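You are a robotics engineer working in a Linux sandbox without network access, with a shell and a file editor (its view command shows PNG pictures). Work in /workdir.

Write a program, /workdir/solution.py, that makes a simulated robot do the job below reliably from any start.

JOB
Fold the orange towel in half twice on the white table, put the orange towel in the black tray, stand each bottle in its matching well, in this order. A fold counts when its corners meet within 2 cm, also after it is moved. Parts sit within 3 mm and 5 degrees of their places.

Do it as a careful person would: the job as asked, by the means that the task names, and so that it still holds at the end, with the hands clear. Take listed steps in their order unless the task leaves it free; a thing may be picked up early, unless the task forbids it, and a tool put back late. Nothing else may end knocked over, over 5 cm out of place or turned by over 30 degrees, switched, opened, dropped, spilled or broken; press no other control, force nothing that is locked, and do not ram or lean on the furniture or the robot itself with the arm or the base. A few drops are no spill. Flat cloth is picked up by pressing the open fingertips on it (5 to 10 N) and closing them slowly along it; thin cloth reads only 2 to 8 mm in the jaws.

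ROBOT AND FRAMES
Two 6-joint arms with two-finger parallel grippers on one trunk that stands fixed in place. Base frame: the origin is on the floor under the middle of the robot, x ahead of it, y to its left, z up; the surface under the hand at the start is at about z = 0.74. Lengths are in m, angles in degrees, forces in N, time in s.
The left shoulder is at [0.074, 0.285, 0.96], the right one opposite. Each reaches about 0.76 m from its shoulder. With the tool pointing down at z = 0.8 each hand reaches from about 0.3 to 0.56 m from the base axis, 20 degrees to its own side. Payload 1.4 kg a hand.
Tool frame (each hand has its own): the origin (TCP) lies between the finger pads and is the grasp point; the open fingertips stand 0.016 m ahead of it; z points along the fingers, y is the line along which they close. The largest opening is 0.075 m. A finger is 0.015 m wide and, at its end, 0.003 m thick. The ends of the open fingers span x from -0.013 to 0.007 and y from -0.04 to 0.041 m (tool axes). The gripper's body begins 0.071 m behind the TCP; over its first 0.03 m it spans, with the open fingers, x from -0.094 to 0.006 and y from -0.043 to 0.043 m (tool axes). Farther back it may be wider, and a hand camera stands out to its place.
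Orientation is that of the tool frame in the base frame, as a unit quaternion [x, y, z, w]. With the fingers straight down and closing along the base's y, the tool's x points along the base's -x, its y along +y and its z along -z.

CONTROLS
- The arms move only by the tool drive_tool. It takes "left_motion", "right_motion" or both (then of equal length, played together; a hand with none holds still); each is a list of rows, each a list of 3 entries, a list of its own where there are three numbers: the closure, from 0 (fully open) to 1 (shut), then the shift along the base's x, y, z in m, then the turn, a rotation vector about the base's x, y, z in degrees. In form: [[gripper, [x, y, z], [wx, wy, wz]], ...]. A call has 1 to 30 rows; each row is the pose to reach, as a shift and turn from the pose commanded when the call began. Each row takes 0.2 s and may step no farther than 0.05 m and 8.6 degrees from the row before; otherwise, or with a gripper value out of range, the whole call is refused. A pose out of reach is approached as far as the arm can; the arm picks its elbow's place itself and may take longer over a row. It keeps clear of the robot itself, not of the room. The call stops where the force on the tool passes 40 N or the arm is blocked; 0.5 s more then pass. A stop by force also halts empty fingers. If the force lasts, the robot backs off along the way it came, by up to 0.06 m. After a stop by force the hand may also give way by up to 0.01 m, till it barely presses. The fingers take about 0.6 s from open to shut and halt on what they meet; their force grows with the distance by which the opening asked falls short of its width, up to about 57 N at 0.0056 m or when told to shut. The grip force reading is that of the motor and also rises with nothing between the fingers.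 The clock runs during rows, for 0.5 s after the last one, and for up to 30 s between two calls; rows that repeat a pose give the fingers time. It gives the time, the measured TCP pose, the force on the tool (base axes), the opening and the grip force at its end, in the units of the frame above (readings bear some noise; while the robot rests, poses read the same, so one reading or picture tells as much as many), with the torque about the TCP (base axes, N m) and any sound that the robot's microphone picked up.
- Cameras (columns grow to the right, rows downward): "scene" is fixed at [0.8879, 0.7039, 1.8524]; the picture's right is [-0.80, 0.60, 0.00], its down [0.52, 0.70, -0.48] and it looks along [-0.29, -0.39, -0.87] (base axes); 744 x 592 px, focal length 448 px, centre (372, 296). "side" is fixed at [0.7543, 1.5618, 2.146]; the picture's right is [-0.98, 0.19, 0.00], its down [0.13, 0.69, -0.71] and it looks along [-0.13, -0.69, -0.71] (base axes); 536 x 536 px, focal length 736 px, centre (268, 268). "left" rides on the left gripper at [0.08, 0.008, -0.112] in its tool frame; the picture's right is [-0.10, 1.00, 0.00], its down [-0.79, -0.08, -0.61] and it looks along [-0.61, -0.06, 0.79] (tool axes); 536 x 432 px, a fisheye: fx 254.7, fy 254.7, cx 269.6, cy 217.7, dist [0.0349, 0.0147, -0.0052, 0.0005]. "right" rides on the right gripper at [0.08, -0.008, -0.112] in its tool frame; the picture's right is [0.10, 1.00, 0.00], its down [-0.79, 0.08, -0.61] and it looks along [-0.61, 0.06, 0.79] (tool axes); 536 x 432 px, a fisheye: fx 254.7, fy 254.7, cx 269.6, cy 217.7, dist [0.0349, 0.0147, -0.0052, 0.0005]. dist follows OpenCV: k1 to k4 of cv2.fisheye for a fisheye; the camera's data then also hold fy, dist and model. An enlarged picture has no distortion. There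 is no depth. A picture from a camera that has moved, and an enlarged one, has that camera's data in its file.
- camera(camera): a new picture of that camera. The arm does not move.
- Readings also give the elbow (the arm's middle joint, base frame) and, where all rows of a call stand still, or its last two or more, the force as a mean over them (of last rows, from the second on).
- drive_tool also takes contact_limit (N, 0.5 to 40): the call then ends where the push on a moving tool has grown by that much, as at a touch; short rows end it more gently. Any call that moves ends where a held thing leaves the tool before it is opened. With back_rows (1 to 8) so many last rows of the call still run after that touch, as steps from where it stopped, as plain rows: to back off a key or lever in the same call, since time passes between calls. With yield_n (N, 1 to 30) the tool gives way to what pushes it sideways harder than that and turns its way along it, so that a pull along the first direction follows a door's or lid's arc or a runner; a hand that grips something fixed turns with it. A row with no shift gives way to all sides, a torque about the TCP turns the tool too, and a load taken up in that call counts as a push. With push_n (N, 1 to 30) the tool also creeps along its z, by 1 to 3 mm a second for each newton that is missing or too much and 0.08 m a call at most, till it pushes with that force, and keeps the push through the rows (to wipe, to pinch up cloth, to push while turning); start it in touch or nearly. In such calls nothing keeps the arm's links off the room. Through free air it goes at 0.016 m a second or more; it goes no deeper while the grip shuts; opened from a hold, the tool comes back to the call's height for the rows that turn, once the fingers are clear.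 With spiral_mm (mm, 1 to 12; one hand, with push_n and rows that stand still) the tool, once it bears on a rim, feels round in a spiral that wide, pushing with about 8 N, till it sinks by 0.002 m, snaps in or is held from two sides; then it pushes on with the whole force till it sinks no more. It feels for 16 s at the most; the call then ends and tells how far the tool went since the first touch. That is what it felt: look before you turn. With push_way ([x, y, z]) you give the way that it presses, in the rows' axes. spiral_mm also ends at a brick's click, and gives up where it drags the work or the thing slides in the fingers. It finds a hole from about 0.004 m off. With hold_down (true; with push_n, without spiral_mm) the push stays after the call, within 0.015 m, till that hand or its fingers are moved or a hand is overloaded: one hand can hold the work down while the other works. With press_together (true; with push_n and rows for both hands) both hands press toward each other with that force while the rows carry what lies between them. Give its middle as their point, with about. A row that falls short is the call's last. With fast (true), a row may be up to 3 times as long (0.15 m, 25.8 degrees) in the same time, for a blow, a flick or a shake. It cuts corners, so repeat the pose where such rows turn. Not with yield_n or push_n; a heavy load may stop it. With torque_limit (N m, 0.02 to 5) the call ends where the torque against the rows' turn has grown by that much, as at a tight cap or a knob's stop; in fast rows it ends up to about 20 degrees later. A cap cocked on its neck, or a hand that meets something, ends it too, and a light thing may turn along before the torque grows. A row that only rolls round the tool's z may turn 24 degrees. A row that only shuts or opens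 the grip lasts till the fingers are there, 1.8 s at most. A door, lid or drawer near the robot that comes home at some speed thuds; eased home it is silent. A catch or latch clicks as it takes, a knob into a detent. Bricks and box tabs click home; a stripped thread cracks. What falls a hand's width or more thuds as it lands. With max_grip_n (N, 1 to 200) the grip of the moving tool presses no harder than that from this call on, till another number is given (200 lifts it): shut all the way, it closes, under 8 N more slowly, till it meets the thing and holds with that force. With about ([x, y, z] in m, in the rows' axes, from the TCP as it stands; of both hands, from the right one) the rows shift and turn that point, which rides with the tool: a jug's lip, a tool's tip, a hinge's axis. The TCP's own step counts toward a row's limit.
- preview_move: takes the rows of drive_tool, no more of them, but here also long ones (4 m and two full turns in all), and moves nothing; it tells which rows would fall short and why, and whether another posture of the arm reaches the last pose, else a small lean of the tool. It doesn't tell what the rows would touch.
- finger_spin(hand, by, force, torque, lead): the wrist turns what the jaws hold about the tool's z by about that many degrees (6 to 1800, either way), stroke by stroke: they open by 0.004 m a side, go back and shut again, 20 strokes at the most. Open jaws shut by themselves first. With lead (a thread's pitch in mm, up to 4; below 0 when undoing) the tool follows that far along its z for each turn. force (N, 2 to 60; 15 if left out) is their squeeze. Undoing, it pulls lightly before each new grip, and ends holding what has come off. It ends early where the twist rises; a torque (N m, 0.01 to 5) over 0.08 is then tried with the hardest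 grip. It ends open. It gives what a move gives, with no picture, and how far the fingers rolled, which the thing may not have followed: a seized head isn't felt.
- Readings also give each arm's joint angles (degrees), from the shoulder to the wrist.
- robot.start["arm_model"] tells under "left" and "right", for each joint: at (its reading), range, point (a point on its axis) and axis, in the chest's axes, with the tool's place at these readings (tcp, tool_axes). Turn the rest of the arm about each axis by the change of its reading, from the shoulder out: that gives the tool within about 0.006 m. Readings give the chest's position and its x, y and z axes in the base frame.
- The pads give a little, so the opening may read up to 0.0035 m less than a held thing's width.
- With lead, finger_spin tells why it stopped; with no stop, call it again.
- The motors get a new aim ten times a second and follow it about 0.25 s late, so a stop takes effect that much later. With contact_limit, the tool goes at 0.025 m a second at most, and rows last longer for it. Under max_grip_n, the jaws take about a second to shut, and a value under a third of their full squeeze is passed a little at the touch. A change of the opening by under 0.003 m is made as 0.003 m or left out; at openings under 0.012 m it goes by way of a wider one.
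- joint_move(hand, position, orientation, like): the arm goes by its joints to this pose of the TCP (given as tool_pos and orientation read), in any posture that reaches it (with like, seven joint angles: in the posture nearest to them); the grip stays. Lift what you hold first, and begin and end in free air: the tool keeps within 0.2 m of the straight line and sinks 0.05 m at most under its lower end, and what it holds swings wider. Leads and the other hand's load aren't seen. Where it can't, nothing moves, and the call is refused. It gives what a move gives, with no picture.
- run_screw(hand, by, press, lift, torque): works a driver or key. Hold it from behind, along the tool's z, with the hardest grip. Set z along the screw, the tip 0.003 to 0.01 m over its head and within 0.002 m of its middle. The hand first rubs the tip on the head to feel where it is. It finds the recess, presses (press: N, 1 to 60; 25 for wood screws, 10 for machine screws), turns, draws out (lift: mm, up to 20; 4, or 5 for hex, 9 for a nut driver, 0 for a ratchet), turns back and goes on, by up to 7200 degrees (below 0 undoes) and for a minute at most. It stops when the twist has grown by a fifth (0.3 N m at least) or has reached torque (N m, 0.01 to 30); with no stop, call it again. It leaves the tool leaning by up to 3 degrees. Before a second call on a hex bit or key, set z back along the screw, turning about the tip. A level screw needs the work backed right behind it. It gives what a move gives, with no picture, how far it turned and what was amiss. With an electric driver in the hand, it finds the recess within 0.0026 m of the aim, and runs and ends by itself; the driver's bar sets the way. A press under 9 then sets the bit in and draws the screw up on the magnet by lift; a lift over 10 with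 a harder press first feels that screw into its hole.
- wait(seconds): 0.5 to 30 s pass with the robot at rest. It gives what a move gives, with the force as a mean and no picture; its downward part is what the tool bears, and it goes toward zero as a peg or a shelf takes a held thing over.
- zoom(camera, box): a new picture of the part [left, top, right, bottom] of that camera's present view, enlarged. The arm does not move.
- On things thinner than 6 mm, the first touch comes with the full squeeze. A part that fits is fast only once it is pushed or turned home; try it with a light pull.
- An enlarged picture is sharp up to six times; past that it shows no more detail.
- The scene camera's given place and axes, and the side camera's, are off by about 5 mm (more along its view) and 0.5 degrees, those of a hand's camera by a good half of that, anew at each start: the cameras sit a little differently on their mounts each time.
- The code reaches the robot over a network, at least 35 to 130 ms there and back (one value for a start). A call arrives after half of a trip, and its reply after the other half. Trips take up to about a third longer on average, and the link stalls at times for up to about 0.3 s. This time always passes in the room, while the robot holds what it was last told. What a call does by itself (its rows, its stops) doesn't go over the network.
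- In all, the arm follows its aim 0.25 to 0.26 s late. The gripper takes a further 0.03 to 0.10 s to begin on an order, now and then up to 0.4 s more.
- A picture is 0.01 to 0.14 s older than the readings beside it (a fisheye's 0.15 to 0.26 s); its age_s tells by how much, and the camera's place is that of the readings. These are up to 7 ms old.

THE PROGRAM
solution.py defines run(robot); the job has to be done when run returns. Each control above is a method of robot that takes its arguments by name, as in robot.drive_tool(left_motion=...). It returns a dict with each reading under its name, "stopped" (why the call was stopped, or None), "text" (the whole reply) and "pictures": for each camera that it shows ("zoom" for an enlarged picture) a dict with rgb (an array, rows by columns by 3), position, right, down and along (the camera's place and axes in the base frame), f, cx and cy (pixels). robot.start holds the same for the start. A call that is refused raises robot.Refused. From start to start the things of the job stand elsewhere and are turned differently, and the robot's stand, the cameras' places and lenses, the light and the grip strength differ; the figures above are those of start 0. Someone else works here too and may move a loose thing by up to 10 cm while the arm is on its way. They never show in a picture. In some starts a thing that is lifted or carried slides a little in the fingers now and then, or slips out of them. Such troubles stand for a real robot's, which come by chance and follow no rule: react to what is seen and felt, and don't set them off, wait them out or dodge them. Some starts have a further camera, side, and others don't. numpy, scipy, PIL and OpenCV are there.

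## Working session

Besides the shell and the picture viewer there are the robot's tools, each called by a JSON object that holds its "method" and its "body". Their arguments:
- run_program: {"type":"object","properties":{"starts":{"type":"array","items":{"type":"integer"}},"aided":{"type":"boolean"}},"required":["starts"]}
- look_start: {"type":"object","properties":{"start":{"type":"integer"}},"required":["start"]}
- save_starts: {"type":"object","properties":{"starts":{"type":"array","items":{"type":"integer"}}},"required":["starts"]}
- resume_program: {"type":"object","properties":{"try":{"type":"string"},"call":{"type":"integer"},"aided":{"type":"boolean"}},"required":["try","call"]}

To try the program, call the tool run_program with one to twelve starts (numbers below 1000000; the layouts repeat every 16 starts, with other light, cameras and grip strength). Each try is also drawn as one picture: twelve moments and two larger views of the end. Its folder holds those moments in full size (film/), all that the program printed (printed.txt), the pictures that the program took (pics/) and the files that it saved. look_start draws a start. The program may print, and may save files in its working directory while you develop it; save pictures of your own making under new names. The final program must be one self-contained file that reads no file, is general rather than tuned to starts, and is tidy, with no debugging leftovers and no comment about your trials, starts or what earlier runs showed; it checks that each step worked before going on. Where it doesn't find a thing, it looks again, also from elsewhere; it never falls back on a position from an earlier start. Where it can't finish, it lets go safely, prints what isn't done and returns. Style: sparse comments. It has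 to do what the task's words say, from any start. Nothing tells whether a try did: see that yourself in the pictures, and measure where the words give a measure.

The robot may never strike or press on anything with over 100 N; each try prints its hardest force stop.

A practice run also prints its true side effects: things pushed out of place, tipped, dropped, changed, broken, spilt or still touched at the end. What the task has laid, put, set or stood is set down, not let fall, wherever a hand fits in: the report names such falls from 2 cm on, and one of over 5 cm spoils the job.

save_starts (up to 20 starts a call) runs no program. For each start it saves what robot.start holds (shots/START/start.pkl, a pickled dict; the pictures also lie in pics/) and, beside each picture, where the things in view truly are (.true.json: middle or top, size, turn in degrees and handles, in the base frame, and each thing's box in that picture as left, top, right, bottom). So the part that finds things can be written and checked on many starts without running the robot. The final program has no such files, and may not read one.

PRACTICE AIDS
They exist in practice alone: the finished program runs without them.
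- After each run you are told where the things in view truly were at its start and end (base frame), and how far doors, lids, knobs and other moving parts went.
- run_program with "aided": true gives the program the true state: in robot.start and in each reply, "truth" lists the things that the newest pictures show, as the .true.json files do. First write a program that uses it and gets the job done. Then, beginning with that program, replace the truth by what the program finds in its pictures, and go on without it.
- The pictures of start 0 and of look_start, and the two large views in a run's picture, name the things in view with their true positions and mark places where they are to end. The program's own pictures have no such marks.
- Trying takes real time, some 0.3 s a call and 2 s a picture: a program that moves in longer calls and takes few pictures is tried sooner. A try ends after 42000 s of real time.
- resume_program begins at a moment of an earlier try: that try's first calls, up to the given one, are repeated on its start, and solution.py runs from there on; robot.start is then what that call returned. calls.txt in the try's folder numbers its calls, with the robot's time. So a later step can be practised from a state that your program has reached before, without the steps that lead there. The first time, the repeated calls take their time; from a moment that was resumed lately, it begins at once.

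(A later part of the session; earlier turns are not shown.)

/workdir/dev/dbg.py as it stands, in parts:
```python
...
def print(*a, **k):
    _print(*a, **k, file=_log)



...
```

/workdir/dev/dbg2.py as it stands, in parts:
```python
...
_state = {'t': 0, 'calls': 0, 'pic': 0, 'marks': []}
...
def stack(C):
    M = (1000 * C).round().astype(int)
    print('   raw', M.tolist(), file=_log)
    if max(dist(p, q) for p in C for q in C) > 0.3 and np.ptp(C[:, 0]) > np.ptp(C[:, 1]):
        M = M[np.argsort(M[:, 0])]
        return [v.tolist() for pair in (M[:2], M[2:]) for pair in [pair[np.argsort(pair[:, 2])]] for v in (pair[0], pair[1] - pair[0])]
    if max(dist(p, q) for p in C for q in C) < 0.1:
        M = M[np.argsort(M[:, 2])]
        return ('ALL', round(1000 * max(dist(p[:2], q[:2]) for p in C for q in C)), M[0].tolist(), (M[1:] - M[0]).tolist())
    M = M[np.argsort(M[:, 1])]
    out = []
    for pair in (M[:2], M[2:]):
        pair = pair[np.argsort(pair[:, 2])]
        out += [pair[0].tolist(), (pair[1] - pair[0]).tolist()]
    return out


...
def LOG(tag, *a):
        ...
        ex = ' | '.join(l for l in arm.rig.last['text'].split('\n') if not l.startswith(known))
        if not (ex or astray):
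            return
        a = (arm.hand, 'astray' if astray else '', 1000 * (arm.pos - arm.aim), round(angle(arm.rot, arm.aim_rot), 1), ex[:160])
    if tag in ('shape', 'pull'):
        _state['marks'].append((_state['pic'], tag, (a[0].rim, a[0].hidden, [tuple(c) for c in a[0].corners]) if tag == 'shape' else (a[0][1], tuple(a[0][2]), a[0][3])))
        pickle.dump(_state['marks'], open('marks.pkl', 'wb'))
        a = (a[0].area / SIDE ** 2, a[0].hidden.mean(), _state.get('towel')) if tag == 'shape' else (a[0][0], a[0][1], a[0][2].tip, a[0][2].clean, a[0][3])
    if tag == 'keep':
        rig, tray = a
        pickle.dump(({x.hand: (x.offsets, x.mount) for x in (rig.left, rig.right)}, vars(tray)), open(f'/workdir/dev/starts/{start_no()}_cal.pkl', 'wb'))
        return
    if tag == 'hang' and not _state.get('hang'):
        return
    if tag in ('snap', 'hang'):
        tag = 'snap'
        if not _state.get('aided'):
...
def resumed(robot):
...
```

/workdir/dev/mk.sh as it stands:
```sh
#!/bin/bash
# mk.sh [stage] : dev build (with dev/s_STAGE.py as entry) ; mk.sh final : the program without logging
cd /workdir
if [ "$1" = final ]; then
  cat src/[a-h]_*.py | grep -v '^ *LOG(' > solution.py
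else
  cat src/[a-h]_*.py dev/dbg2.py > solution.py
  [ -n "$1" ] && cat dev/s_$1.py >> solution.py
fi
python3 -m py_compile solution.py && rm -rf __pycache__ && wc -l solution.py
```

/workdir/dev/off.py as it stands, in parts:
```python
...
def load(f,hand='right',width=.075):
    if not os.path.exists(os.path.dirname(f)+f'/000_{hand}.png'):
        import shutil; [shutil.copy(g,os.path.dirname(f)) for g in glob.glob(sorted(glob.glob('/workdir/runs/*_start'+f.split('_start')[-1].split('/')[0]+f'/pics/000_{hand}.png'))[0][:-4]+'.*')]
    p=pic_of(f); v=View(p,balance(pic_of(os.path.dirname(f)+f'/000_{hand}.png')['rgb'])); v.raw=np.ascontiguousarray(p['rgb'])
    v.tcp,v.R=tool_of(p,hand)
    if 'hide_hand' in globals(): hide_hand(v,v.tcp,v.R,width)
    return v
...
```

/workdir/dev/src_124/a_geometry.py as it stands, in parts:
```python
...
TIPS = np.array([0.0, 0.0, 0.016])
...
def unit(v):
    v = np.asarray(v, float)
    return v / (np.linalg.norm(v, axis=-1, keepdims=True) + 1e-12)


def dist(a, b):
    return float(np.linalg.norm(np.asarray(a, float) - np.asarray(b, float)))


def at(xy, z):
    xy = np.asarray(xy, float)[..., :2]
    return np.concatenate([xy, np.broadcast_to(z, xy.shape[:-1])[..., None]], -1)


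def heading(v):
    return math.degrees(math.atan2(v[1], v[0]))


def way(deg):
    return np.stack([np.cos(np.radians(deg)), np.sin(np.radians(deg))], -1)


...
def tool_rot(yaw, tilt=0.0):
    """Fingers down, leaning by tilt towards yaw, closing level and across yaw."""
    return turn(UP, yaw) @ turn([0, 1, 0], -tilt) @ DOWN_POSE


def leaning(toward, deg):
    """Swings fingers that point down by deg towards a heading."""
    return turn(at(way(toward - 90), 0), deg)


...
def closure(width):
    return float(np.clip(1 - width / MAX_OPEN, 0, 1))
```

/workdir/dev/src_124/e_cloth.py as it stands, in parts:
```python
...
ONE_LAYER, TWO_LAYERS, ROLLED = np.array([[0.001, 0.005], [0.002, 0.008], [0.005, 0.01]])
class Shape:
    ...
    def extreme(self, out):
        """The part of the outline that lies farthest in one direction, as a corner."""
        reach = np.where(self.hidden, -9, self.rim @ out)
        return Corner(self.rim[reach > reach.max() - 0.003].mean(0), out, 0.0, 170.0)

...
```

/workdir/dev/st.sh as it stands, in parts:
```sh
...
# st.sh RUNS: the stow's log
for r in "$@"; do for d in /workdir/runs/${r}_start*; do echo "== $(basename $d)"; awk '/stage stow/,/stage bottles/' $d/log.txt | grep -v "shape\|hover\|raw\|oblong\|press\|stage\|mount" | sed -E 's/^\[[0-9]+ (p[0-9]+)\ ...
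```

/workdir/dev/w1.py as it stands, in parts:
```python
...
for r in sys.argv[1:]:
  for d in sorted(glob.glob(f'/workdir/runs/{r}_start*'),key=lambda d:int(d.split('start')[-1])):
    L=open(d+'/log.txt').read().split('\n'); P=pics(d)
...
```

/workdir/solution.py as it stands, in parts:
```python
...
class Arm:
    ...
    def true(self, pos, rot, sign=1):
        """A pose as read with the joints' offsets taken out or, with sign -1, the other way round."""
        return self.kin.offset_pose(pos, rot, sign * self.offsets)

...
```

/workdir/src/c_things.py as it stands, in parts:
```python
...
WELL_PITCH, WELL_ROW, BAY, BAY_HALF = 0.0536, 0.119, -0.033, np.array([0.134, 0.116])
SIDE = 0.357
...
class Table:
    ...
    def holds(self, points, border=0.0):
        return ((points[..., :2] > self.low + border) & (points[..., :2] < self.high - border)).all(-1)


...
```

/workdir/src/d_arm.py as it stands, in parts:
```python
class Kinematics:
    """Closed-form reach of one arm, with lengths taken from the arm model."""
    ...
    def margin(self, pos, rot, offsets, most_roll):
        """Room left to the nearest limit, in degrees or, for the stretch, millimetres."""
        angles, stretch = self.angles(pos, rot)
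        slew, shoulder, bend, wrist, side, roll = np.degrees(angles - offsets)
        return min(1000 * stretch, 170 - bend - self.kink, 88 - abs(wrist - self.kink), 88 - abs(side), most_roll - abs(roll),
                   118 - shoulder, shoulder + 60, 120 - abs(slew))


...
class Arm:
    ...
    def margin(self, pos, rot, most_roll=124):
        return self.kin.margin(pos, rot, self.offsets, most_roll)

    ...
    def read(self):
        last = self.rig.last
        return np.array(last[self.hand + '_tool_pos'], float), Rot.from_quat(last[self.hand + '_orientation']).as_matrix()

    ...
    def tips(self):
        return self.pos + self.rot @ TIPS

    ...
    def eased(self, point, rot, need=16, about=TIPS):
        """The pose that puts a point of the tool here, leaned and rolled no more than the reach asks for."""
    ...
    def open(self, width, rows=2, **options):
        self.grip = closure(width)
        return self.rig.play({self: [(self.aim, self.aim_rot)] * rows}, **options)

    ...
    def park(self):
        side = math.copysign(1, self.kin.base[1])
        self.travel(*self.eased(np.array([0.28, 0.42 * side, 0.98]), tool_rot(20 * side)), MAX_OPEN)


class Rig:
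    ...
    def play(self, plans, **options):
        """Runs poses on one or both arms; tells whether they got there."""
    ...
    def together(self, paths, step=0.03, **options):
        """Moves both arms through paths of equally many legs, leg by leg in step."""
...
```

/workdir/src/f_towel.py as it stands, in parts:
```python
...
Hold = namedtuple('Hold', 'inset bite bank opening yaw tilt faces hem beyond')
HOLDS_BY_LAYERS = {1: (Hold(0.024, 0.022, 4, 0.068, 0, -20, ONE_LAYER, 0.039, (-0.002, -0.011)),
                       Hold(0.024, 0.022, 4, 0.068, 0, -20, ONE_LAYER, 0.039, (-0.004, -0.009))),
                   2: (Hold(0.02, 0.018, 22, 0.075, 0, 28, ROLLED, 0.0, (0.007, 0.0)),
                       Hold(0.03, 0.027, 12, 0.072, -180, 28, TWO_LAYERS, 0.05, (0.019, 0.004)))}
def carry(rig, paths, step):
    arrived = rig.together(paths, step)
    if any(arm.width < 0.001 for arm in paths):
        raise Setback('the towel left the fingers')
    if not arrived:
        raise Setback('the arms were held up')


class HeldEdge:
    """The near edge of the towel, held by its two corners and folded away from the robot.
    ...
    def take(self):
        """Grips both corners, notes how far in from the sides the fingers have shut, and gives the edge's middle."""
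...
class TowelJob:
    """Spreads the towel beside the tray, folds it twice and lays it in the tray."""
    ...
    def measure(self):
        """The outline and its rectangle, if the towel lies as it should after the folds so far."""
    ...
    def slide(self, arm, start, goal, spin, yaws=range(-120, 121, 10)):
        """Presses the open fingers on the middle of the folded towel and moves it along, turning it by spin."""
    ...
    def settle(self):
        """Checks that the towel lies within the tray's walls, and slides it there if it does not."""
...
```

View /tmp/m.png

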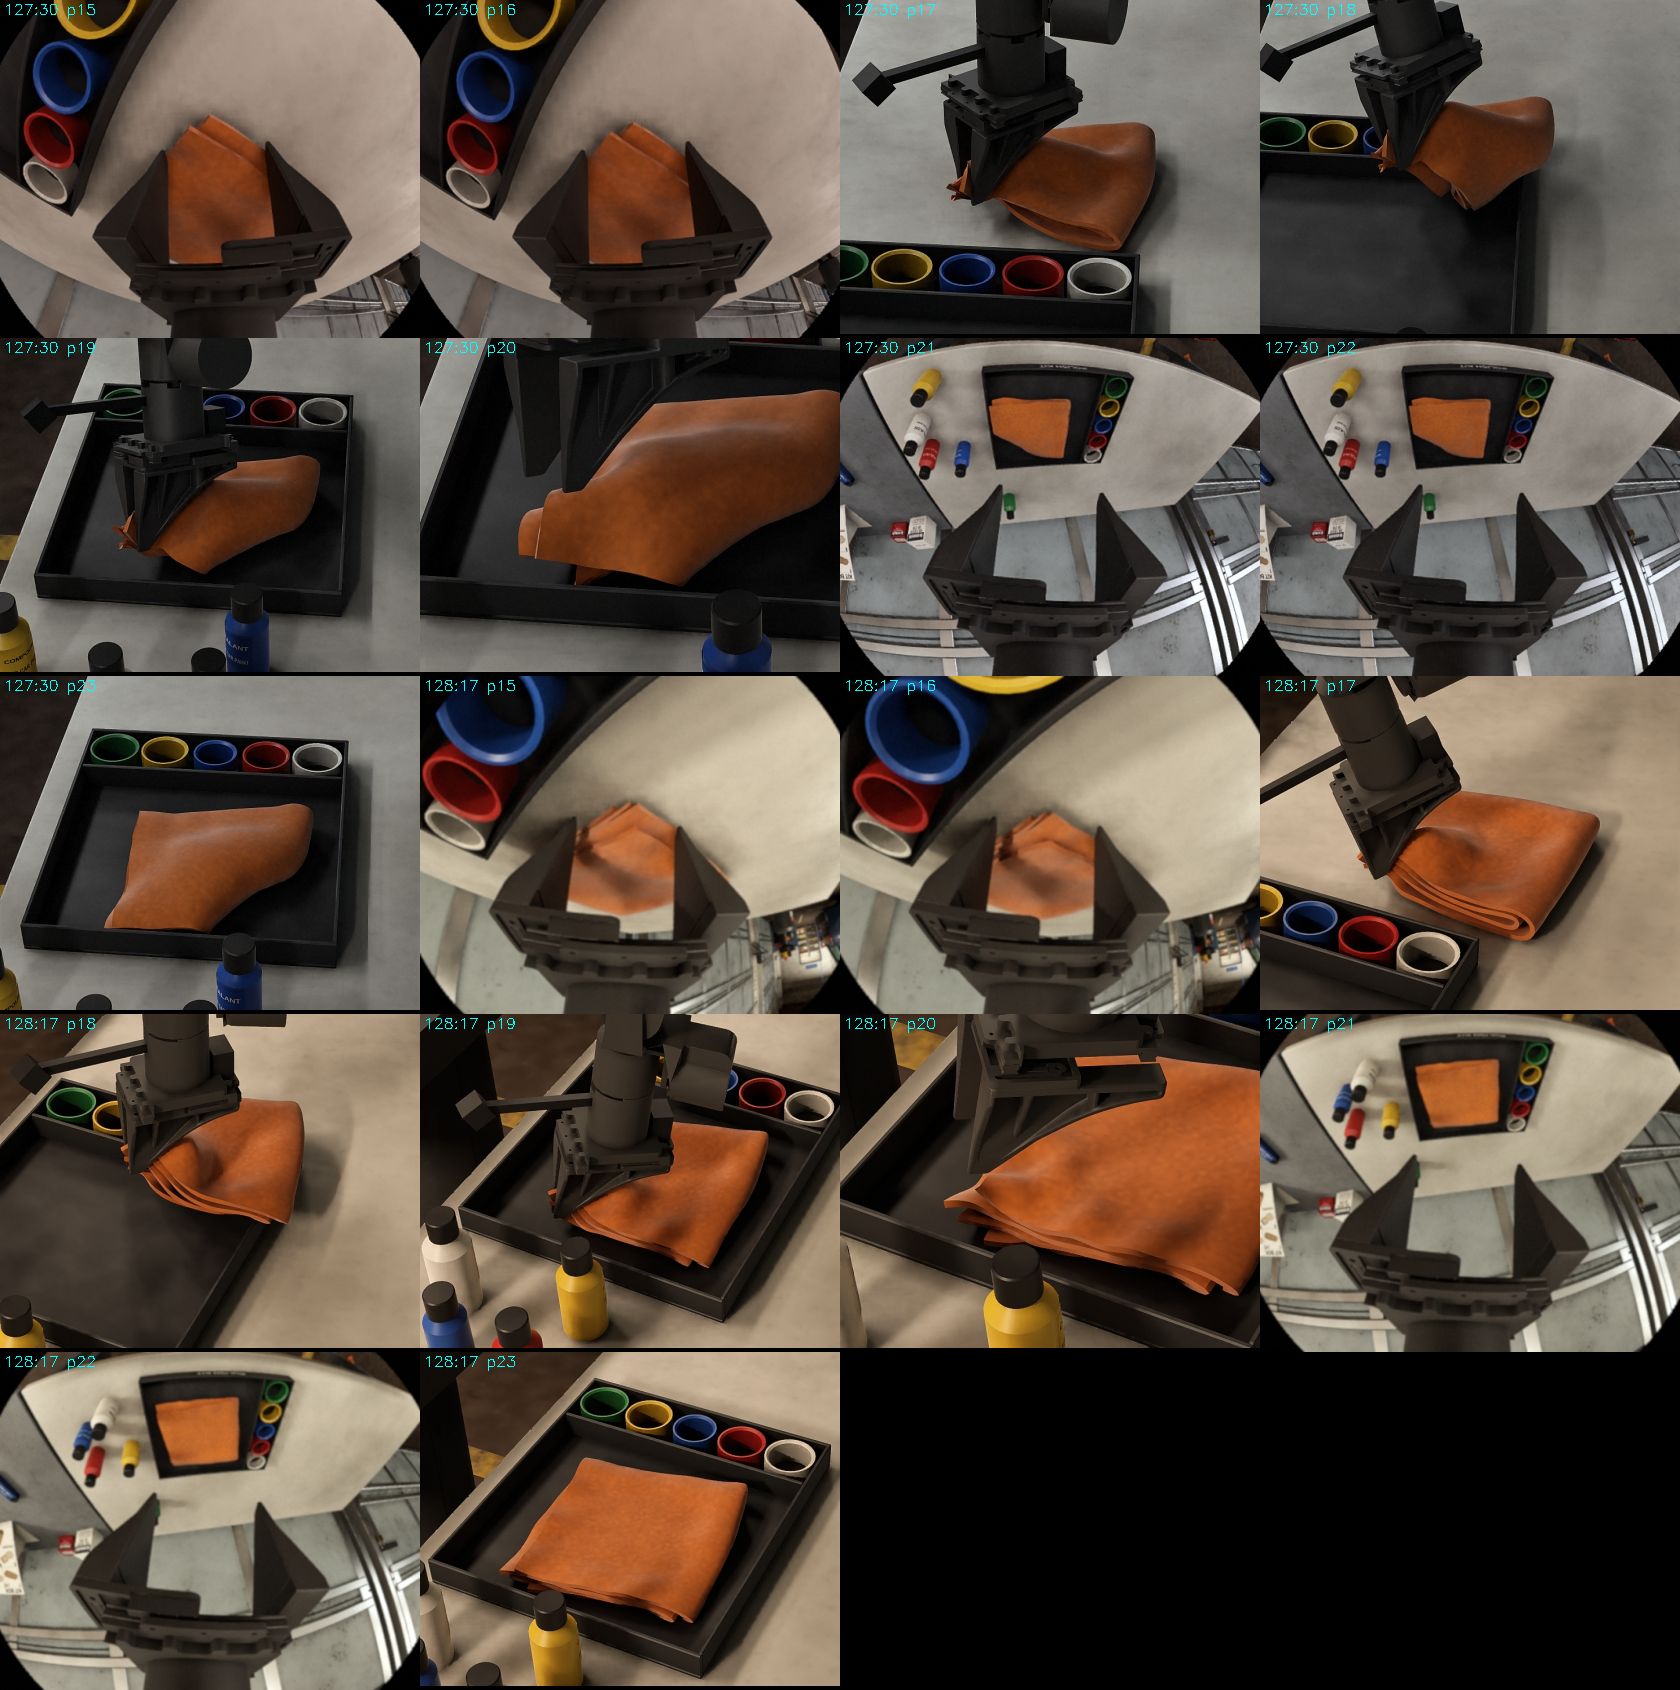

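```bash
cd /workdir && cat > dev/sw.py <<'E'
# sw.py RUNS: corner offsets before / after the stow
import sys,glob,re,ast
for r in sys.argv[1:]:
    for d in sorted(glob.glob(f'/workdir/runs/{r}_start*')):
        try: L=open(d+'/log.txt').read()
        except: continue
        if 'stage stow' not in L: continue
        L=L.split('stage stow')[-1].split('stage bottles')[0]
        if 'held' not in L: continue
        a,b=L.split(' held ',1)
        f=lambda s:[re.sub(r'\s+',' ',l.split('ALL')[1]) for l in s.split('\n') if 'snap ALL' in l]
        A,B=f(a),f(b)
        if not A or not B: continue
        g=lambda s:s.split()[0]+' '+s.split('((')[1].replace('))',')').replace(') (','|').rstrip(')')
        st=re.findall(r'stowed.*',b)
        print(d.split('/')[-1].replace('_start',':'),b.split('\n')[0][:1],b.split('\n')[0][-4:],g(A[-1]),'->',[s.split()[0] for s in B[:-1]],g(B[-1]),st and st[-1][-6:-2])
E
python3 dev/sw.py $(seq 100 128)
```

```text
110:1 r 0041 31 1 -7 4|-1 21 5|11 -8 13 -> ['16', '17', '20', '15'] 18 10 9 6|5 -8 9|15 -8 14 0.94
110:10 r 0051 18 -1 -3 8|-3 9 13|14 4 25 -> ['24', '37', '40', '26'] 15 2 -2 6|1 9 16|14 6 18 0.93
110:11 r 0059 19 -2 -2 6|-2 3 12|12 -10 23 -> ['18', '27', '28', '18'] 20 -2 -7 5|-3 -7 11|17 -11 18 0.92
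110:12 r 0040 15 1 -1 6|2 6 12|13 -4 24 -> ['21', '27', '30', '24'] 21 5 -4 1|6 2 10|19 10 17 0.90
110:14 r 0053 23 0 -12 5|0 -11 11|15 -18 24 -> ['16', '19', '21', '16'] 16 1 -11 3|-6 -9 9|10 -13 15 0.81
110:15 r 0072 7 -2 2 6|0 -2 11|4 -2 19 -> ['8', '13', '18', '15'] 12 9 -6 0|3 3 24|4 5 30 0.90
110:2 r 0059 19 1 -1 8|-5 10 13|14 8 21 -> ['23', '34', '35', '27'] 18 -5 6 3|-3 7 8|8 16 15 0.92
110:3 r 0048 26 -2 7 3|3 1 9|18 -9 14 -> ['13', '19', '19', '19'] 12 0 2 5|2 3 15|12 3 19 0.93
110:4 r 0030 18 6 3 2|-5 -9 10|-4 -12 17 -> ['22', '46', '41', '40'] 39 2 12 3|-4 -3 12|-2 -27 16 0.92
110:7 r 0065 16 -4 -4 6|3 -5 12|12 -3 22 -> ['16', '27', '33', '18'] 10 -6 -2 6|-3 0 13|4 1 18 0.90
110:9 r 0046 21 8 9 5|-2 4 7|0 -10 20 -> ['29', '34', '28', '28'] 28 4 6 5|-6 1 6|-5 -20 20 0.92
124:16 r 0088 11 -9 7 2|-7 4 12|1 9 22 -> ['16', '29', '36', '23'] 19 -11 3 4|-12 5 13|6 0 23 0.91
124:17 t  one 18 -2 -12 2|1 -18 11|-9 -6 26 -> [] 20 -6 -11 3|-6 -19 10|-8 -6 23 0.83
124:19 r 0120 13 -9 5 3|-13 1 10|-1 4 22 -> ['13', '14', '16', '11'] 13 -9 1 5|-5 -9 10|2 -6 18 0.88
124:20 r 0092 21 -14 -10 2|4 1 6|0 2 19 -> ['22', '30', '29', '29'] 29 -19 2 0|4 20 0|5 2 17 0.87
124:21 r 0098 15 -4 2 6|-10 -11 13|-1 -2 21 -> [] 17 -3 -5 24|-8 -15 24|1 -6 40 0.77
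124:22 r 0064 9 -2 -5 5|-7 -4 11|-7 3 21 -> ['16', '17', '19', '17'] 17 -2 -12 4|-9 -15 9|-3 -6 21 0.88
124:24 r 0057 13 -3 2 6|-9 10 7|3 4 17 -> ['6', '14', '16', '14'] 13 0 1 6|-5 5 8|8 2 15 0.94
124:25 r 0064 11 1 -6 6|0 -4 12|0 5 20 -> ['13', '14', '12', '13'] 13 2 -10 6|6 -9 11|7 2 20 0.89
124:28 r 0024 26 -9 22 1|7 1 4|5 3 13 -> ['18', '23', '29', '34'] 38 11 -22 4|21 -23 6|25 -29 8 0.90
124:29 r 0077 21 -8 -13 4|-3 -21 7|-12 -11 18 -> ['26', '60', '75', '74'] 73 -37 63 0|-38 58 5|-17 50 11 0.86
124:30 r 0088 11 -4 0 6|-6 -1 12|4 -5 20 -> ['9', '5', '10', '20'] 33 -8 12 2|-5 -8 4|9 -16 4 0.79
124:31 r 0061 11 -3 6 3|1 1 9|7 2 16 -> ['15', '24', '24', '16'] 10 -2 0 6|-1 2 12|8 3 17 0.93
125:30 l 0106 11 -3 0 6|-6 -1 12|4 -6 20 -> [] 20 4 -7 28|9 -14 42|17 -11 47 0.61
126:17 r 0106 19 -12 3 1|-19 0 11|-7 10 25 -> ['9', '12', '17', '23'] 27 -6 -15 3|-22 -16 13|-15 -12 19 0.79
127:30 l 0143 11 -4 0 6|-6 -1 12|4 -6 20 -> ['15', '12', '12', '34'] 30 -23 10 1|-30 3 9|-22 -2 18 0.75
128:17 r 0076 19 -12 3 1|-19 0 11|-8 10 24 -> ['13', '19', '22', '26'] 29 -20 4 5|-29 1 10|-12 2 20 0.89
```

```bash
cd /workdir && for d in $(ls runs | sort -n | awk -F_ '!s[$1]++'); do f=runs/$d/solution.py; if grep -q "def stow" $f 2>/dev/null && grep -q "stage stow\|stow" runs/$d/log.txt 2>/dev/null; then echo "$d $(grep -A1 'def stow' $f | tail -1 | cut -c9-130) $(grep -c . runs/$d/log.txt) $(grep 'snap ALL' runs/$d/log.txt | awk '{print $5}' | paste -sd' ')"; fi; done | head -50
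```

```text
038_start0 """Lifts the folded towel by its open end and lays it in the tray, moving towards that end.""" 71 
051_start11 """Lifts the folded towel by its open end and lays it in the tray, moving towards that end.""" 50 
057_start11 """Lifts the folded towel by its open end and lays it in the tray, moving towards that end.""" 33 
058_start11 """Lifts the folded towel by its open end and lays it in the tray, moving towards that end.""" 29 97 97
061_start11 """Lifts the folded towel by its open end and lays it in the tray, moving towards that end.""" 19 21 19
064_start11 """Lifts the folded towel by its open end and lays it in the tray, moving towards that end.""" 57 21 21 21
065_start11 """Takes the towel by the edge that faces the tray and draws it over the wells into the tray.""" 20 21 21 21 22 21 20 20
066_start0 """Takes the towel by the edge that faces the tray and draws it over the wells into the tray.""" 441 36 26 26 26 25 42 40 56 56
069_start3 """Takes the towel by the edge that faces the tray and draws it over the wells into the tray.""" 33 83 17 17
073_start0 """Takes the towel by the edge that faces the tray and draws it over the wells into the tray.""" 107 48 21 21 20 20 22 21 22 22
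074_start5 """Takes the towel by the edge that faces the tray and draws it over the wells into the tray.""" 43 50 21 21
076_start5 """Takes the towel by the edge that faces the tray and draws it over the wells into the tray.""" 44 47 26 19 19
082_start5 """Takes the towel by the edge that faces the tray and draws it over the wells into the tray.""" 44 59 25 20
093_start0 """Takes the towel by the edge that faces the tray and draws it over the wells into the tray.""" 275 49 15 14 15 14 22 21 31 31 30
108_start0 """Pinches the four loose corners together, so that they cannot part, and draws the towel over the wells into the tray.""" 38 15 13 15 12 21 21 12 13 12 12
110_start1 """Pinches the four loose corners together, so that they cannot part, and draws the towel over the wells into the tray.""" 369 58 25 28 27 30 31 16 17 20 15 18 18
121_start14 """Pinches the four loose corners together, so that they cannot part, and draws the towel over the wells into the tray.""" 272 16
124_start16 """Pinches the four loose corners together, so that they cannot part, and draws the towel over the wells into the tray.""" 244 45 13 10 11 11 16 29 36 23 19
125_start30 """Pinches the four loose corners together, so that they cannot part, and draws the towel over the wells into the tray.""" 60 10 11 10 11 20
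126_start17 """Pinches the four loose corners together, so that they cannot part, and draws the towel over the wells into the tray.""" 44 18 18 19 19 9 12 17 23 27
127_start30 """Pinches the four loose corners together, so that they cannot part, and draws the towel over the wells into the tray.""" 43 10 10 11 11 15 12 12 34 30
128_start17 """Pinches the four loose corners together, so that they cannot part, and draws the towel over the wells into the tray.""" 43 18 18 19 19 13 19 22 26 29
```

```bash
cd /workdir && for r in 051_start11 064_start11 093_start0; do echo "#### $r"; awk '/def stow/{f=1} f&&/def /&&!/def stow/{exit} f' runs/$r/solution.py | grep -v LOG | cut -c1-190; done; for r in $(seq 93 108); do r=$(printf %03d $r); for d in runs/${r}_*; do echo "$d: $(grep 'snap ALL' $d/log.txt | awk '{print $5}' | paste -sd' ') $(grep -c . $d/log.txt) $(grep -o 'stage [a-z_0-9]*' $d/log.txt | cut -c7- | paste -sd' ' | cut -c1-60)"; done; done | awk 'NF>2' | head -40
```

```text
#### 051_start11
    def stow(self):
        """Lifts the folded towel by its open end and lays it in the tray, moving towards that end."""
        arm = self.rig.right
        corner, _, across, inward = self.measure(SIDE / 2, 0.11)
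        self.rig.left.park()
        offset = 0.08 * inward + 0.02 * across
        rot = scoop_rot(arm, corner.tip + offset, across, heading(inward), 22)
        pinch(arm, corner, offset, rot, 0.072, depth=0.012)
        start, bay, into = arm.tips[:2], self.tray.place(-0.01, BAY + 0.005)[:2], self.tray.rot[:2, 1]

#### 064_start11
    def stow(self):
        """Lifts the folded towel by its open end and lays it in the tray, moving towards that end."""
        arm = self.rig.right
        corner, _, across, inward = self.measure(SIDE / 2, 0.11)
        self.rig.left.park()
        offset = 0.08 * inward + 0.02 * across
        rot = scoop_rot(arm, corner.tip + offset, across, heading(inward), 22)
        pinch(arm, corner, offset, rot, 0.072, depth=0.012)
        start, bay, into = arm.tips[:2], self.tray.place(-0.01, BAY + 0.005)[:2], self.tray.rot[:2, 1]

#### 093_start0
    def stow(self):
        """Takes the towel by the edge that faces the tray and draws it over the wells into the tray."""
        arm, (edge, width) = self.rig.right, self.line_up()
        self.rig.left.park()
        inward, into = heading(-edge.out), heading(self.tray.rot[:, 1])
        rot = scoop_rot(arm, edge.tip - 0.022 * edge.out, -edge.out, inward - 90)
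        start = scoop(arm, edge, -0.022 * edge.out, rot, MAX_OPEN, edge_near, ROLLED + 0.003)[1]
        end = self.tray.place(0.008, BAY - width / 2 + 0.026)[:2]

runs/093_start0: 49 15 14 15 14 22 21 31 31 30 275 fold_across fold1 fold_along take2 stow bottles
runs/093_start1:  284 fold_across bottles
runs/093_start10: 67 28 27 26 26 23 24 24 25 25 281 fold_across fold1 fold_along take2 stow bottles
runs/093_start12: 69 25 25 25 25 25 29 26 26 26 323 fold_across fold1 fold_along take2 stow bottles
runs/093_start13:  284 fold_across bottles
runs/093_start14: 58 22 14 16 16 16 19 19 19 17 345 fold_across fold1 fold_along take2 stow bottles
runs/093_start2: 59 20 19 18 20 21 23 22 22 22 295 fold_across fold1 fold_along take2 stow bottles
runs/093_start3:  262 fold_across fold1 fold_along take2 bottles
runs/093_start5: 58 14 12 12 12 13 18 18 19 19 403 fold_across fold1 fold_along take2 stow bottles
runs/093_start6: 60 25 22 22 23 24 25 24 24 24 291 fold_across fold1 fold_along take2 stow bottles
runs/093_start8: 54 18 17 16 17 21 24 23 22 22 402 fold_across fold1 fold_along take2 stow bottles
runs/093_start9: 57 25 24 25 25 28 29 31 30 31 292 fold_across fold1 fold_along take2 stow bottles
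runs/095_start10: 68 68 63 14 12 10 10 23 
runs/096_start0: 15 16 16 16 32 25 12
runs/097_start0: 15 47 44 73 73 72 20 
runs/098_start0: 15 25 28 28 29 18 
runs/099_start0: 15 18 18 24 24 18 
runs/100_start0: 15 16 23 25 25 26 23 
runs/101_start0: 15 15 14 39 36 43 27 43 43 26 
runs/102_start0: 15 15 16 16 16 16 17 17 16 16 57 25 42 12 0
runs/103_start0: 15 33 39 38 64 87 24 
runs/104_start0: 15 79 93 94 86 86 24 
runs/105_start0: 15 15 17 16 25 19 26 25 31 
runs/106_start0: 15 15 16 14 38 49 50 49 42 42 35 
runs/107_start0: 15 15 17 17 13 22 22 21 21 19 38 
runs/108_start0: 15 13 15 12 21 21 12 13 12 12 38 
```

```bash
cd /workdir && for r in 097 099 101 103 104 105 106 107; do echo "#### $r"; awk '/^def stage/{f=1} f' runs/${r}_start0/solution.py | grep -v "LOG\|resumed\|TowelJob\|def stage\|job.middle\|job.folds\|park" | cut -c5-170 | head -12; done; python3 - <<'E'
import json,glob
t=json.load(open(glob.glob('/workdir/shots/0/pics/*scene.true.json')[0]))
for x in (t if isinstance(t,list) else t['things']): print(x['name'],x.get('centre'),x.get('size'))
E
```

```text
#### 097
arm = rig.right
bank, bite, force, legs = VARS
edge, width = job.line_up()
inward, into = heading(-edge.out), heading(tray.rot[:, 1])
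rot = scoop_rot(arm, edge.tip - bite * edge.out, -edge.out, inward - 90, bank)
start = pinch(arm, edge, -bite * edge.out, rot, MAX_OPEN, edge_near, faces=ROLLED + 0.003, press=force)[1]
end = tray.place(0.008, BAY - width / 2 + bite + 0.004)[:2]
marks = {'s': start, 'b': tray.place(0, TRAY_HALF[1])[:2], 'e': end}
pose = lambda xy, back, height, bank: arm.eased(at(marks[xy] + back * way(into), arm.floor + height), leaning(into, bank) @ tool_rot(into - 90))
for group in legs:
    arm.follow([pose(*leg) for leg in group], 0.02)
    arm.look([60, 10, 476, 345])
#### 099
arm = rig.right
bank, bite, force, legs, aside = VARS
edge, width = job.line_up()
edge = edge._replace(tip=edge.tip + aside * way(heading(edge.out) + 90))
inward, into = heading(-edge.out), heading(tray.rot[:, 1])
rot = scoop_rot(arm, edge.tip - bite * edge.out, -edge.out, inward - 90, bank)
start = pinch(arm, edge, -bite * edge.out, rot, MAX_OPEN, edge_near, faces=ROLLED + 0.003, press=force)[1]
end = tray.place(0.008 + aside, BAY - width / 2 + bite + 0.004)[:2]
marks = {'s': start, 'b': tray.place(aside, TRAY_HALF[1])[:2], 'e': end}
pose = lambda xy, back, height, bank: arm.eased(at(marks[xy] + back * way(into), arm.floor + height), leaning(into, bank) @ tool_rot(into - 90))
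for group in legs:
    arm.follow([pose(*leg) for leg in group], 0.02)
#### 101
arm = rig.right
bank, bite, force, legs, aside = VARS
edge, width = job.line_up()
edge = edge._replace(tip=edge.tip + aside * way(heading(edge.out) + 90))
inward, into = heading(-edge.out), heading(tray.rot[:, 1])
rot = scoop_rot(arm, edge.tip - bite * edge.out, -edge.out, inward - 90, bank)
start = pinch(arm, edge, -bite * edge.out, rot, MAX_OPEN, edge_near, faces=ROLLED + 0.003, press=force)[1]
end = tray.place(0.008 + aside, BAY - width / 2 + bite + 0.004)[:2]
marks = {'s': start, 'b': tray.place(aside, TRAY_HALF[1])[:2], 'e': end}
pose = lambda xy, back, height, bank: arm.eased(at(marks[xy] + back * way(into), arm.floor + height), leaning(into, bank) @ tool_rot(into - 90))
for group in legs:
    arm.follow([pose(*leg) for leg in group], 0.02)
#### 103
arm = rig.right
bank, bite, force, legs, aside = VARS
edge, width = job.line_up()
edge = edge._replace(tip=edge.tip + aside * way(heading(edge.out) + 90))
inward, into = heading(-edge.out), heading(tray.rot[:, 1])
rot = scoop_rot(arm, edge.tip - bite * edge.out, -edge.out, inward - 90, bank)
start = pinch(arm, edge, -bite * edge.out, rot, MAX_OPEN, edge_near, faces=ROLLED + 0.003, press=force)[1]
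end = tray.place(0.008 + aside, BAY - width / 2 + bite + 0.004)[:2]
marks = {'s': start, 'b': tray.place(aside, TRAY_HALF[1])[:2], 'e': end}
pose = lambda xy, back, height, bank: arm.eased(at(marks[xy] + back * way(into), arm.floor + height), leaning(into, bank) @ tool_rot(into - 90))
for group in legs:
    arm.follow([pose(*leg) for leg in group], 0.02)
#### 104
arm = rig.right
bank, bite, force, legs, aside = VARS
edge, width = job.line_up()
edge = edge._replace(tip=edge.tip + aside * way(heading(edge.out) + 90))
inward, into = heading(-edge.out), heading(tray.rot[:, 1])
rot = scoop_rot(arm, edge.tip - bite * edge.out, -edge.out, inward - 90, bank)
start = pinch(arm, edge, -bite * edge.out, rot, MAX_OPEN, edge_near, faces=ROLLED + 0.003, press=force)[1]
end = tray.place(0.008 + aside, BAY - width / 2 + bite + 0.004)[:2]
marks = {'s': start, 'b': tray.place(aside, TRAY_HALF[1])[:2], 'e': end}
pose = lambda xy, back, height, bank: arm.eased(at(marks[xy] + back * way(into), arm.floor + height), leaning(into, bank) @ tool_rot(into - 90))
for group in legs:
    arm.follow([pose(*leg) for leg in group], 0.02)
#### 105
arm = rig.right
shift, which, inset, legs = KV
box = job.measure(SIDE / 2)[1]
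if shift:
    job.slide(box.mean(0), lambda _: goal, 0)
shape, box = job.measure(SIDE / 2)
out = unit(box[which] - box.mean(0))
corner = shape.extreme(out)
yaw = heading(out) + 180
rot = grip_rot(arm, corner.tip - inset * out, yaw, (0, 180), least=0)
start = pinch(arm, corner, -inset * out, rot, MAX_OPEN, tip_near, faces=ROLLED + 0.003)[1]
yaw = heading(-rot[:, 0])
#### 106
arm = rig.right
shift, which, inset, legs = KV
box = job.measure(SIDE / 2)[1]
if shift:
    job.slide(box.mean(0), lambda _: goal, 0)
shape, box = job.measure(SIDE / 2)
out = unit(box[which] - box.mean(0))
corner = shape.extreme(out)
yaw = heading(out) + 180
rot = grip_rot(arm, corner.tip - inset * out, yaw, (0, 180), least=0)
start = pinch(arm, corner, -inset * out, rot, MAX_OPEN, tip_near, faces=ROLLED + 0.003)[1]
yaw = heading(-rot[:, 0])
#### 107
arm = rig.right
shift, which, inset, legs = KV
box = job.measure(SIDE / 2)[1]
for spin in SPINS:
    job.slide(box.mean(0), lambda _: goal, spin)
    box = job.measure(SIDE / 2)[1]
shape, box = job.measure(SIDE / 2)
out = unit(box[which] - box.mean(0))
corner = shape.extreme(out)
yaw = heading(out) + 180
rot = grip_rot(arm, corner.tip - inset * out, yaw, (0, 180), least=0)
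start = pinch(arm, corner, -inset * out, rot, MAX_OPEN, tip_near, faces=ROLLED + 0.003)[1]
orange towel [0.423, 0.229, 0.76] None
white table None [1.19, 0.71]
black tray None [0.232, 0.268]
glaze bottle [0.266, -0.332, 0.795] [0.042, 0.042, 0.11]
polish bottle [0.383, -0.345, 0.795] [0.04, 0.04, 0.11]
sealant bottle [0.661, -0.224, 0.79] [0.036, 0.036, 0.1]
compound bottle [0.274, -0.435, 0.79] [0.04, 0.04, 0.1]
wax bottle [0.682, -0.352, 0.785] [0.042, 0.042, 0.09]
black tray [0.37, -0.125, 0.755] [0.31, 0.28, 0.03]
```

```bash
cd /workdir && cat dev/off.py | head -50; sed -n 1,60p src/c_things.py; cat dev/s2.py
```

```text
import sys,json,glob,os,pickle,time
exec(''.join(open(f).read() for f in sorted(glob.glob('/workdir/src/[a-h]*.py'))))
np.set_printoptions(precision=4,suppress=True,linewidth=200)
def pic_of(f):
    j=json.load(open(f[:-4]+'.json')); j['rgb']=cv2.imread(f)[...,::-1]; return j
def tool_of(pic,hand):
    s=1 if hand=='right' else -1
    r,a=unit([0.10*s,1.0,0]),unit([-0.61,0.06*s,0.79]); a=unit(a-r*(a@r)); M=np.array([r,np.cross(a,r),a]).T
    R=np.array([pic['right'],pic['down'],pic['along']]).T@M.T
    return np.array(pic['position'])-R@[.08,-.008*s,-.112],R
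def load(f,hand='right',width=.075):
    if not os.path.exists(os.path.dirname(f)+f'/000_{hand}.png'):
        import shutil; [shutil.copy(g,os.path.dirname(f)) for g in glob.glob(sorted(glob.glob('/workdir/runs/*_start'+f.split('_start')[-1].split('/')[0]+f'/pics/000_{hand}.png'))[0][:-4]+'.*')]
    p=pic_of(f); v=View(p,balance(pic_of(os.path.dirname(f)+f'/000_{hand}.png')['rgb'])); v.raw=np.ascontiguousarray(p['rgb'])
    v.tcp,v.R=tool_of(p,hand)
    if 'hide_hand' in globals(): hide_hand(v,v.tcp,v.R,width)
    return v
def draw(v,lines,im=None,col=(0,255,255),k=1):
    im=cv2.resize(v.raw,None,fx=k,fy=k,interpolation=cv2.INTER_CUBIC) if im is None else im
    for p,s in lines: cv2.polylines(im,[(((v.project(p)+.5)*k-.5)*8).astype(np.int32)],False,col,1,cv2.LINE_AA,3)
    return im
def save(ims,cols,w=None,out='/tmp/m.png'):
    w=w or ims[0].shape[1]; ims=[cv2.resize(i,(w,int(i.shape[0]*w/i.shape[1])),interpolation=cv2.INTER_AREA) for i in ims]
    h=max(i.shape[0] for i in ims); ims=[np.pad(i,((0,h-i.shape[0]),(0,0),(0,0))) for i in ims]
    ims+=[ims[0]*0]*(-len(ims)%cols)
    cv2.imwrite(out,np.vstack([np.hstack(ims[k:k+cols]) for k in range(0,len(ims),cols)])[...,::-1])
def pics(d):
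    d=d if '/' in d else glob.glob(f'/workdir/runs/{d.replace(":","_start")}')[0]
    P=sorted([f for f in glob.glob(d+'/pics/*.png') if '/000_' not in f],key=lambda f:int(os.path.basename(f).split('_')[0]))
    import re; n=int(re.findall(r'^\[\d+ p(\d+)\]',open(d+'/log.txt').read(),re.M)[-1]) if os.path.exists(d+'/log.txt') else len(P)
    return [None]+P[max(0,len(P)-n):]
LOG=lambda *a: None
def calibrated(f,s,hand='right',width=.075):
    """A saved picture as a View in the calibrated frame."""
    v=load(f,hand,width); arms,tray=pickle.load(open(f'/workdir/dev/starts/{s}_cal.pkl','rb')); st=pickle.load(open(f'/workdir/dev/starts/{s}.pkl','rb'))
    k=Kinematics(st['arm_model'][hand],np.array([0,0,.96])); p,R=k.offset_pose(v.tcp,v.R,arms[hand][0])
    v.pos,v.rot,v.tcp,v.R=p+R@((v.pos-v.tcp)@v.R+arms[hand][1]),R@v.R.T@v.rot,p,R
    v.tray=Tray(tray['middle'],0); vars(v.tray).update(tray)
    return v
SIZES = {'green': (0.021, 0.09), 'yellow': (0.020, 0.10), 'blue': (0.018, 0.10), 'red': (0.020, 0.11), 'white': (0.021, 0.11)}
CAP_RADIUS, CAP_HEIGHT, NECK = 0.0127, 0.022, 0.034
TRAY_HALF, RIM, WELL_DEPTH = np.array([0.14, 0.155]), 0.03, 0.026
WELL_PITCH, WELL_ROW, BAY, BAY_HALF = 0.0536, 0.119, -0.033, np.array([0.134, 0.116])
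SIDE = 0.357


def hide_hand(view, pos, rot, width):
    for side in (1, -1):
        view.hide(pos + ((FINGER + [0, width / 2, 0]) * [1, side, 1]) @ rot.T, 0.03)
    view.hide(pos + np.array([[0.006, y, z] for y in (-0.055, 0.055) for z in (-0.058, -0.08, -0.11, -0.14)]) @ rot.T)


def hide_plate(view):
    for y in np.arange(-PLATE[1], PLATE[1], 0.04):
        strip = np.array([[x, y + dy, PLATE[2]] for x in np.linspace(0, PLATE[0], 9) for dy in (0, 0.04)])
        strip = strip[unit(strip - view.pos) @ view.rot[:, 2] > 0.2]
        if len(strip) > 2:
            view.hide(strip, 0.005)


def box_rim(half, count=6):
    ends = half * np.array([[1, 1], [-1, 1], [-1, -1], [1, -1], [1, 1]])
    return np.concatenate([np.linspace(a, b, count, endpoint=False) for a, b in zip(ends, ends[1:])])


class Table:
    """The table's top, as it extends round the place where the tray was first seen."""

    def __init__(self, tray):
        self.low, self.high = tray.middle[:2] - [0.175, 0.405], tray.middle[:2] + [0.535, 0.785]

    def holds(self, points, border=0.0):
        return ((points[..., :2] > self.low + border) & (points[..., :2] < self.high - border)).all(-1)


class Tray:
    """The tray: its middle at the height of the rim, its turn and the colours of its wells."""

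    def __init__(self, middle, yaw, colours=None):
        self.middle, self.rot, self.colours = middle, turn(UP, yaw), colours

    @classmethod
    def find(cls, view, colours=None):
        """Finds the whole tray in a picture, leaning by as much as the camera is out of true."""
        black = view.tint('black')
        vivid = np.max([view.tint(name) for name in SIZES if name != 'white'], 0)
        rings = cv2.GaussianBlur(0.5 * (1 - black) + 1.5 * cv2.dilate(vivid, np.ones((5, 5))), (0, 0), 2)
        wells = np.array([[(i - 2) * WELL_PITCH + x, WELL_ROW + y, 0] for i in range(5) for x, y in 0.022 * way(np.arange(0, 360, 90))])
        best = (0.0, None, None)
        for yaw, rise in itertools.product(range(-15, 16, 5), (-0.03, 0, 0.03)):
            rot, places = turn(UP, yaw), at(lattice((0.18, -0.36), (0.64, 0.16), 0.009), TABLE + RIM + rise)
            score = view.match([(1, black, at(box_rim(TRAY_HALF - 0.008), 0) @ rot.T), (1, rings, wells @ rot.T),
                                (-1, black, at(box_rim(TRAY_HALF + 0.016), -RIM / 2) @ rot.T)], places)
            best = max(best, (score.max(), places.reshape(-1, 3)[score.argmax()], yaw), key=lambda b: b[0])
        if best[0] < 0.6:
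            return None
        tray = cls(best[1], best[2], colours)
        for spread in (0.02, 0.015, 0.008):
            tray.refine(view, tray.sides(view), spread, 0.04)
# s2.py RUN [starts]: corner offsets after fold 1, after the swivel, after fold 2, before and after stowing
import sys,glob,re
for d in sorted(glob.glob(f'/workdir/runs/{sys.argv[1]}_start*'),key=lambda d:int(d.split('start')[-1])):
    if len(sys.argv)>2 and d.split('start')[-1] not in sys.argv[2:]: continue
    L=open(d+'/log.txt').read().split('\n'); out=[]
    for i,l in enumerate(L):
        if '] oblong' in l or '] stowed' in l:
            s=next((x for x in (L[i+1:i+3] if 'oblong' in l else L[i-1:i-3:-1]) if '] snap' in x),'')
            m=re.match(r'\[(\d+) p(\d+)\] snap (.*)',s)
            if m:
                t=m.group(3)
                t=re.sub(r'\(\d+ -?\d+ 7\d\d\) ','',t).replace('(','').replace(')',',').replace('ALL ','')
                out.append(f'{m.group(1)}:{"T" if "stowed" in l else ""} {t}')
        if '] setback' in l: out.append('!'+l.split('setback the')[-1][:22])
    print(d.split('start')[-1].rjust(3),' | '.join(out).replace(', ',',').replace(',,','').replace(', |',' |')[:330])
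```

```bash
cd /workdir && cat > /tmp/r.py <<'E'
exec(open('/workdir/dev/off.py').read())
st=pickle.load(open('/workdir/dev/starts/30.pkl','rb'))
K={h:Kinematics(st['arm_model'][h],np.array([0,0,.96])) for h in('left','right')}
def m(h,p,bank,tilt):
    rot=leaning(0,bank)@tool_rot(90 if h=='right' else -90,tilt)
    return K[h].margin(np.array(p)-rot@TIPS,rot,np.zeros(6),124)
def rng(h,p,tilt):
    b=[b for b in range(-30,71,5) if m(h,p,b,tilt)>12]
    return f'{b[0]}..{b[-1]}' if b else '-'
for x0,y0 in [(.195,.03),(.245,.03),(.145,.13),(.295,-.02),(.145,-.02),(.195,.08),(.245,.13),(.295,.08)]:
    out=[]
    for h,tilt,dy,py in (('right',5,-.255,.07),('right',20,-.255,.07),('left',35,-.12,.205)):
        out.append(f"{h[0]}{tilt}: pick {rng(h,(max(.36,x0+.07),y0+py,.735),tilt)} hang {rng(h,(x0+.27,y0+dy,.96),tilt)} end {rng(h,(x0+.11,y0+dy,.76),tilt)}")
    print(x0,y0,' | '.join(out))
E
python3 /tmp/r.py
```

```text
0.195 0.03 r5: pick 0..70 hang 5..70 end -30..20 | r20: pick -20..70 hang 5..70 end -30..15 | l35: pick -30..25 hang 10..70 end -30..65
0.245 0.03 r5: pick 0..70 hang 10..70 end -30..30 | r20: pick -20..70 hang 10..70 end -30..25 | l35: pick -30..25 hang 20..70 end -30..65
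0.145 0.13 r5: pick 50..70 hang 5..70 end -30..70 | r20: pick 10..70 hang 0..70 end -30..15 | l35: pick -25..-5 hang -10..70 end -30..40
0.295 -0.02 r5: pick -10..70 hang 15..70 end -25..40 | r20: pick -25..70 hang 15..70 end -25..35 | l35: pick -30..30 hang 40..70 end -15..70
0.145 -0.02 r5: pick -15..70 hang 5..60 end -30..5 | r20: pick -25..70 hang 5..60 end -30..5 | l35: pick -30..25 hang 10..70 end -30..70
0.195 0.08 r5: pick 20..70 hang 10..70 end -30..30 | r20: pick -5..70 hang 5..70 end -30..20 | l35: pick -30..30 hang 0..70 end -30..60
0.245 0.13 r5: pick 50..70 hang 15..70 end -30..65 | r20: pick 10..70 hang 10..70 end -30..40 | l35: pick -25..-5 hang 10..70 end -30..55
0.295 0.08 r5: pick 20..70 hang 20..70 end -25..60 | r20: pick -5..70 hang 15..70 end -25..45 | l35: pick -30..35 hang 25..70 end -30..60
```

```bash
cd /workdir && python3 - <<'E'
s=open('dev/dbg2.py').read()
s=s.replace("""        M = M[np.argsort(M[:, 2])]
        return ('ALL',""","""        M = M[_state.get('order', np.argsort(M[:, 2]))]
        return ('ALL',""")
s=s.replace("""    if tag == 'keep':""","""    if tag == 'order':
        if _state.get('corners') is not None:
            _state['order'] = np.argsort(_state['corners'][:, 2])
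        return
    if tag == 'keep':""",1)
open('dev/dbg2.py','w').write(s)
E
cat > dev/s_h1.py <<'E'

HOLDS_BY_LAYERS[4] = (Hold(0.025, 0.022, 22, 0.075, 0, 8, ROLLED + 0.003, 0.0, None), Hold(0.025, 0.022, 22, 0.075, -180, 28, ROLLED + 0.003, 0.0, None))


def stage(robot):
    rig, tray = resumed(robot)
    job = TowelJob(rig, tray)
    job.middle = np.array([max(job.brink + 0.15, 0.41) - SIDE / 4, job.low[1] + 0.08])
    job.folds = 2
    LOG('stage', 'stow')
    place = np.array([max(job.brink + 0.025, 0.34), job.low[1] - 0.005]) + SIDE / 4
    for _ in range(3):
        shape, box = job.measure()
        LOG('order')
        across = heading(box[1] - box[0])
        if abs(across - 90) < 8 and dist(box.mean(0), place) < 0.02:
            break
        job.slide(rig.left, box.mean(0), lambda t: place + 0.006 * unit(place - box.mean(0)), (90 - across) * 1.2)
    edge = HeldEdge(rig, tray, shape.extreme(way(across + 135)), shape.extreme(way(across + 45)), 4)
    start = edge.take()
    grips = {arm: arm.tips[:2] for arm in edge.sign}
    gap, mid = dist(*grips.values()) - 0.003, sum(grips.values()) / 2
    LOG('gap', 1000 * gap, 1000 * mid, 1000 * start)

    def legs(*L, step=0.02):
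        carry(rig, {arm: [arm.eased(at(xy - [0, sign * gap / 2], arm.floor + z), leaning(0, bank) @ tool_rot(90 + edge.holds[arm].yaw, edge.tilt[arm]))
                          for xy, z, bank in L] for arm, sign in edge.sign.items()}, step)
        LOG('hands', [(1000 * arm.tips, round(math.degrees(math.asin(arm.rot[0, 2])))) for arm in edge.sign])
        LOG('snap', rig, at(sum(arm.tips[:2] for arm in edge.sign) / 2 + [0.04, 0], 0.74 + L[-1][1] / 2), 0.16)

    bay = tray.place(0, BAY)[:2]
    X = lambda dx: bay + [dx, 0]
    legs((mid + [0.02, 0], 0.07, 22), (mid + [0.06, 0], 0.15, 20), (mid + [0.08, 0], 0.225, 20))
    legs((X(0.085), 0.225, 20), step=0.03)
    legs((X(0.085), 0.19, 20), (X(0.065), 0.16, 20), (X(0.02), 0.115, 20))
    legs((X(-0.035), 0.06, 20), (X(-0.07), 0.02, 20), (X(-0.075), 0.008, 20))
    for arm in edge.sign:
        arm.grip = np.linspace(1, closure(0.05), 6)
    rig.play({arm: [(arm.aim, arm.aim_rot)] * 7 for arm in edge.sign}, max_grip_n=200)
    LOG('snap', rig, tray.place(-0.02, BAY), 0.14)
    rig.together({arm: [(arm.aim + [dx, 0, dz], arm.aim_rot) for dx, dz in ((-0.01, 0.012), (-0.015, 0.06), (0, 0.15))] for arm in edge.sign}, 0.015)
    rig.left.park()
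    job.settle()
E
bash dev/mk.sh h1
```

```text
2163 solution.py
```

{"method": "resume_program", "body": {"try": "124_start30", "call": 220, "aided": true}}

```text
start 30: the program ran to its end; ended at 389 s after 68 calls; force stops 0; side effects: pk towel is still touched; picture: runs/129_start30/film.png
truly, at the start (base frame, m): orange towel middle [0.505, 0.301, 0.761], its own corners [[0.462, 0.36, 0.743], [0.394, 0.252, 0.743], [0.676, 0.253, 0.745], [0.519, 0.42, 0.744]], 30% lying open; white table top [0.65, 0.115, 0.74], turned -90.0 degrees; black tray top [0.47, -0.108, 0.744], turned -90.0 degrees; glaze bottle middle [0.437, -0.388, 0.795], turned -154.0 degrees; polish bottle middle [0.514, -0.387, 0.795], turned -126.0 degrees; sealant bottle middle [0.534, -0.306, 0.79], turned -42.0 degrees; compound bottle middle [0.339, -0.334, 0.79], turned 60.0 degrees; wax bottle middle [0.788, -0.207, 0.785], turned 98.0 degrees; black tray middle [0.47, -0.075, 0.755], turned -90.0 degrees; timing belt middle [0.53, -0.735, 0.751], turned 0.0 degrees
truly, at the end (base frame, m): orange towel middle [0.433, 0.206, 0.754], its own corners [[0.524, 0.284, 0.757], [0.522, 0.284, 0.751], [0.519, 0.282, 0.745], [0.514, 0.29, 0.764]], 24% lying open; white table top [0.65, 0.115, 0.74], turned -90.0 degrees; black tray top [0.471, -0.108, 0.744], turned -90.0 degrees; glaze bottle middle [0.437, -0.388, 0.795], turned -154.0 degrees; polish bottle middle [0.514, -0.387, 0.795], turned -126.0 degrees; sealant bottle middle [0.534, -0.306, 0.79], turned -42.0 degrees; compound bottle middle [0.339, -0.334, 0.79], turned 60.0 degrees; wax bottle middle [0.788, -0.207, 0.785], turned 98.0 degrees; black tray middle [0.471, -0.075, 0.755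], turned -90.0 degrees
```

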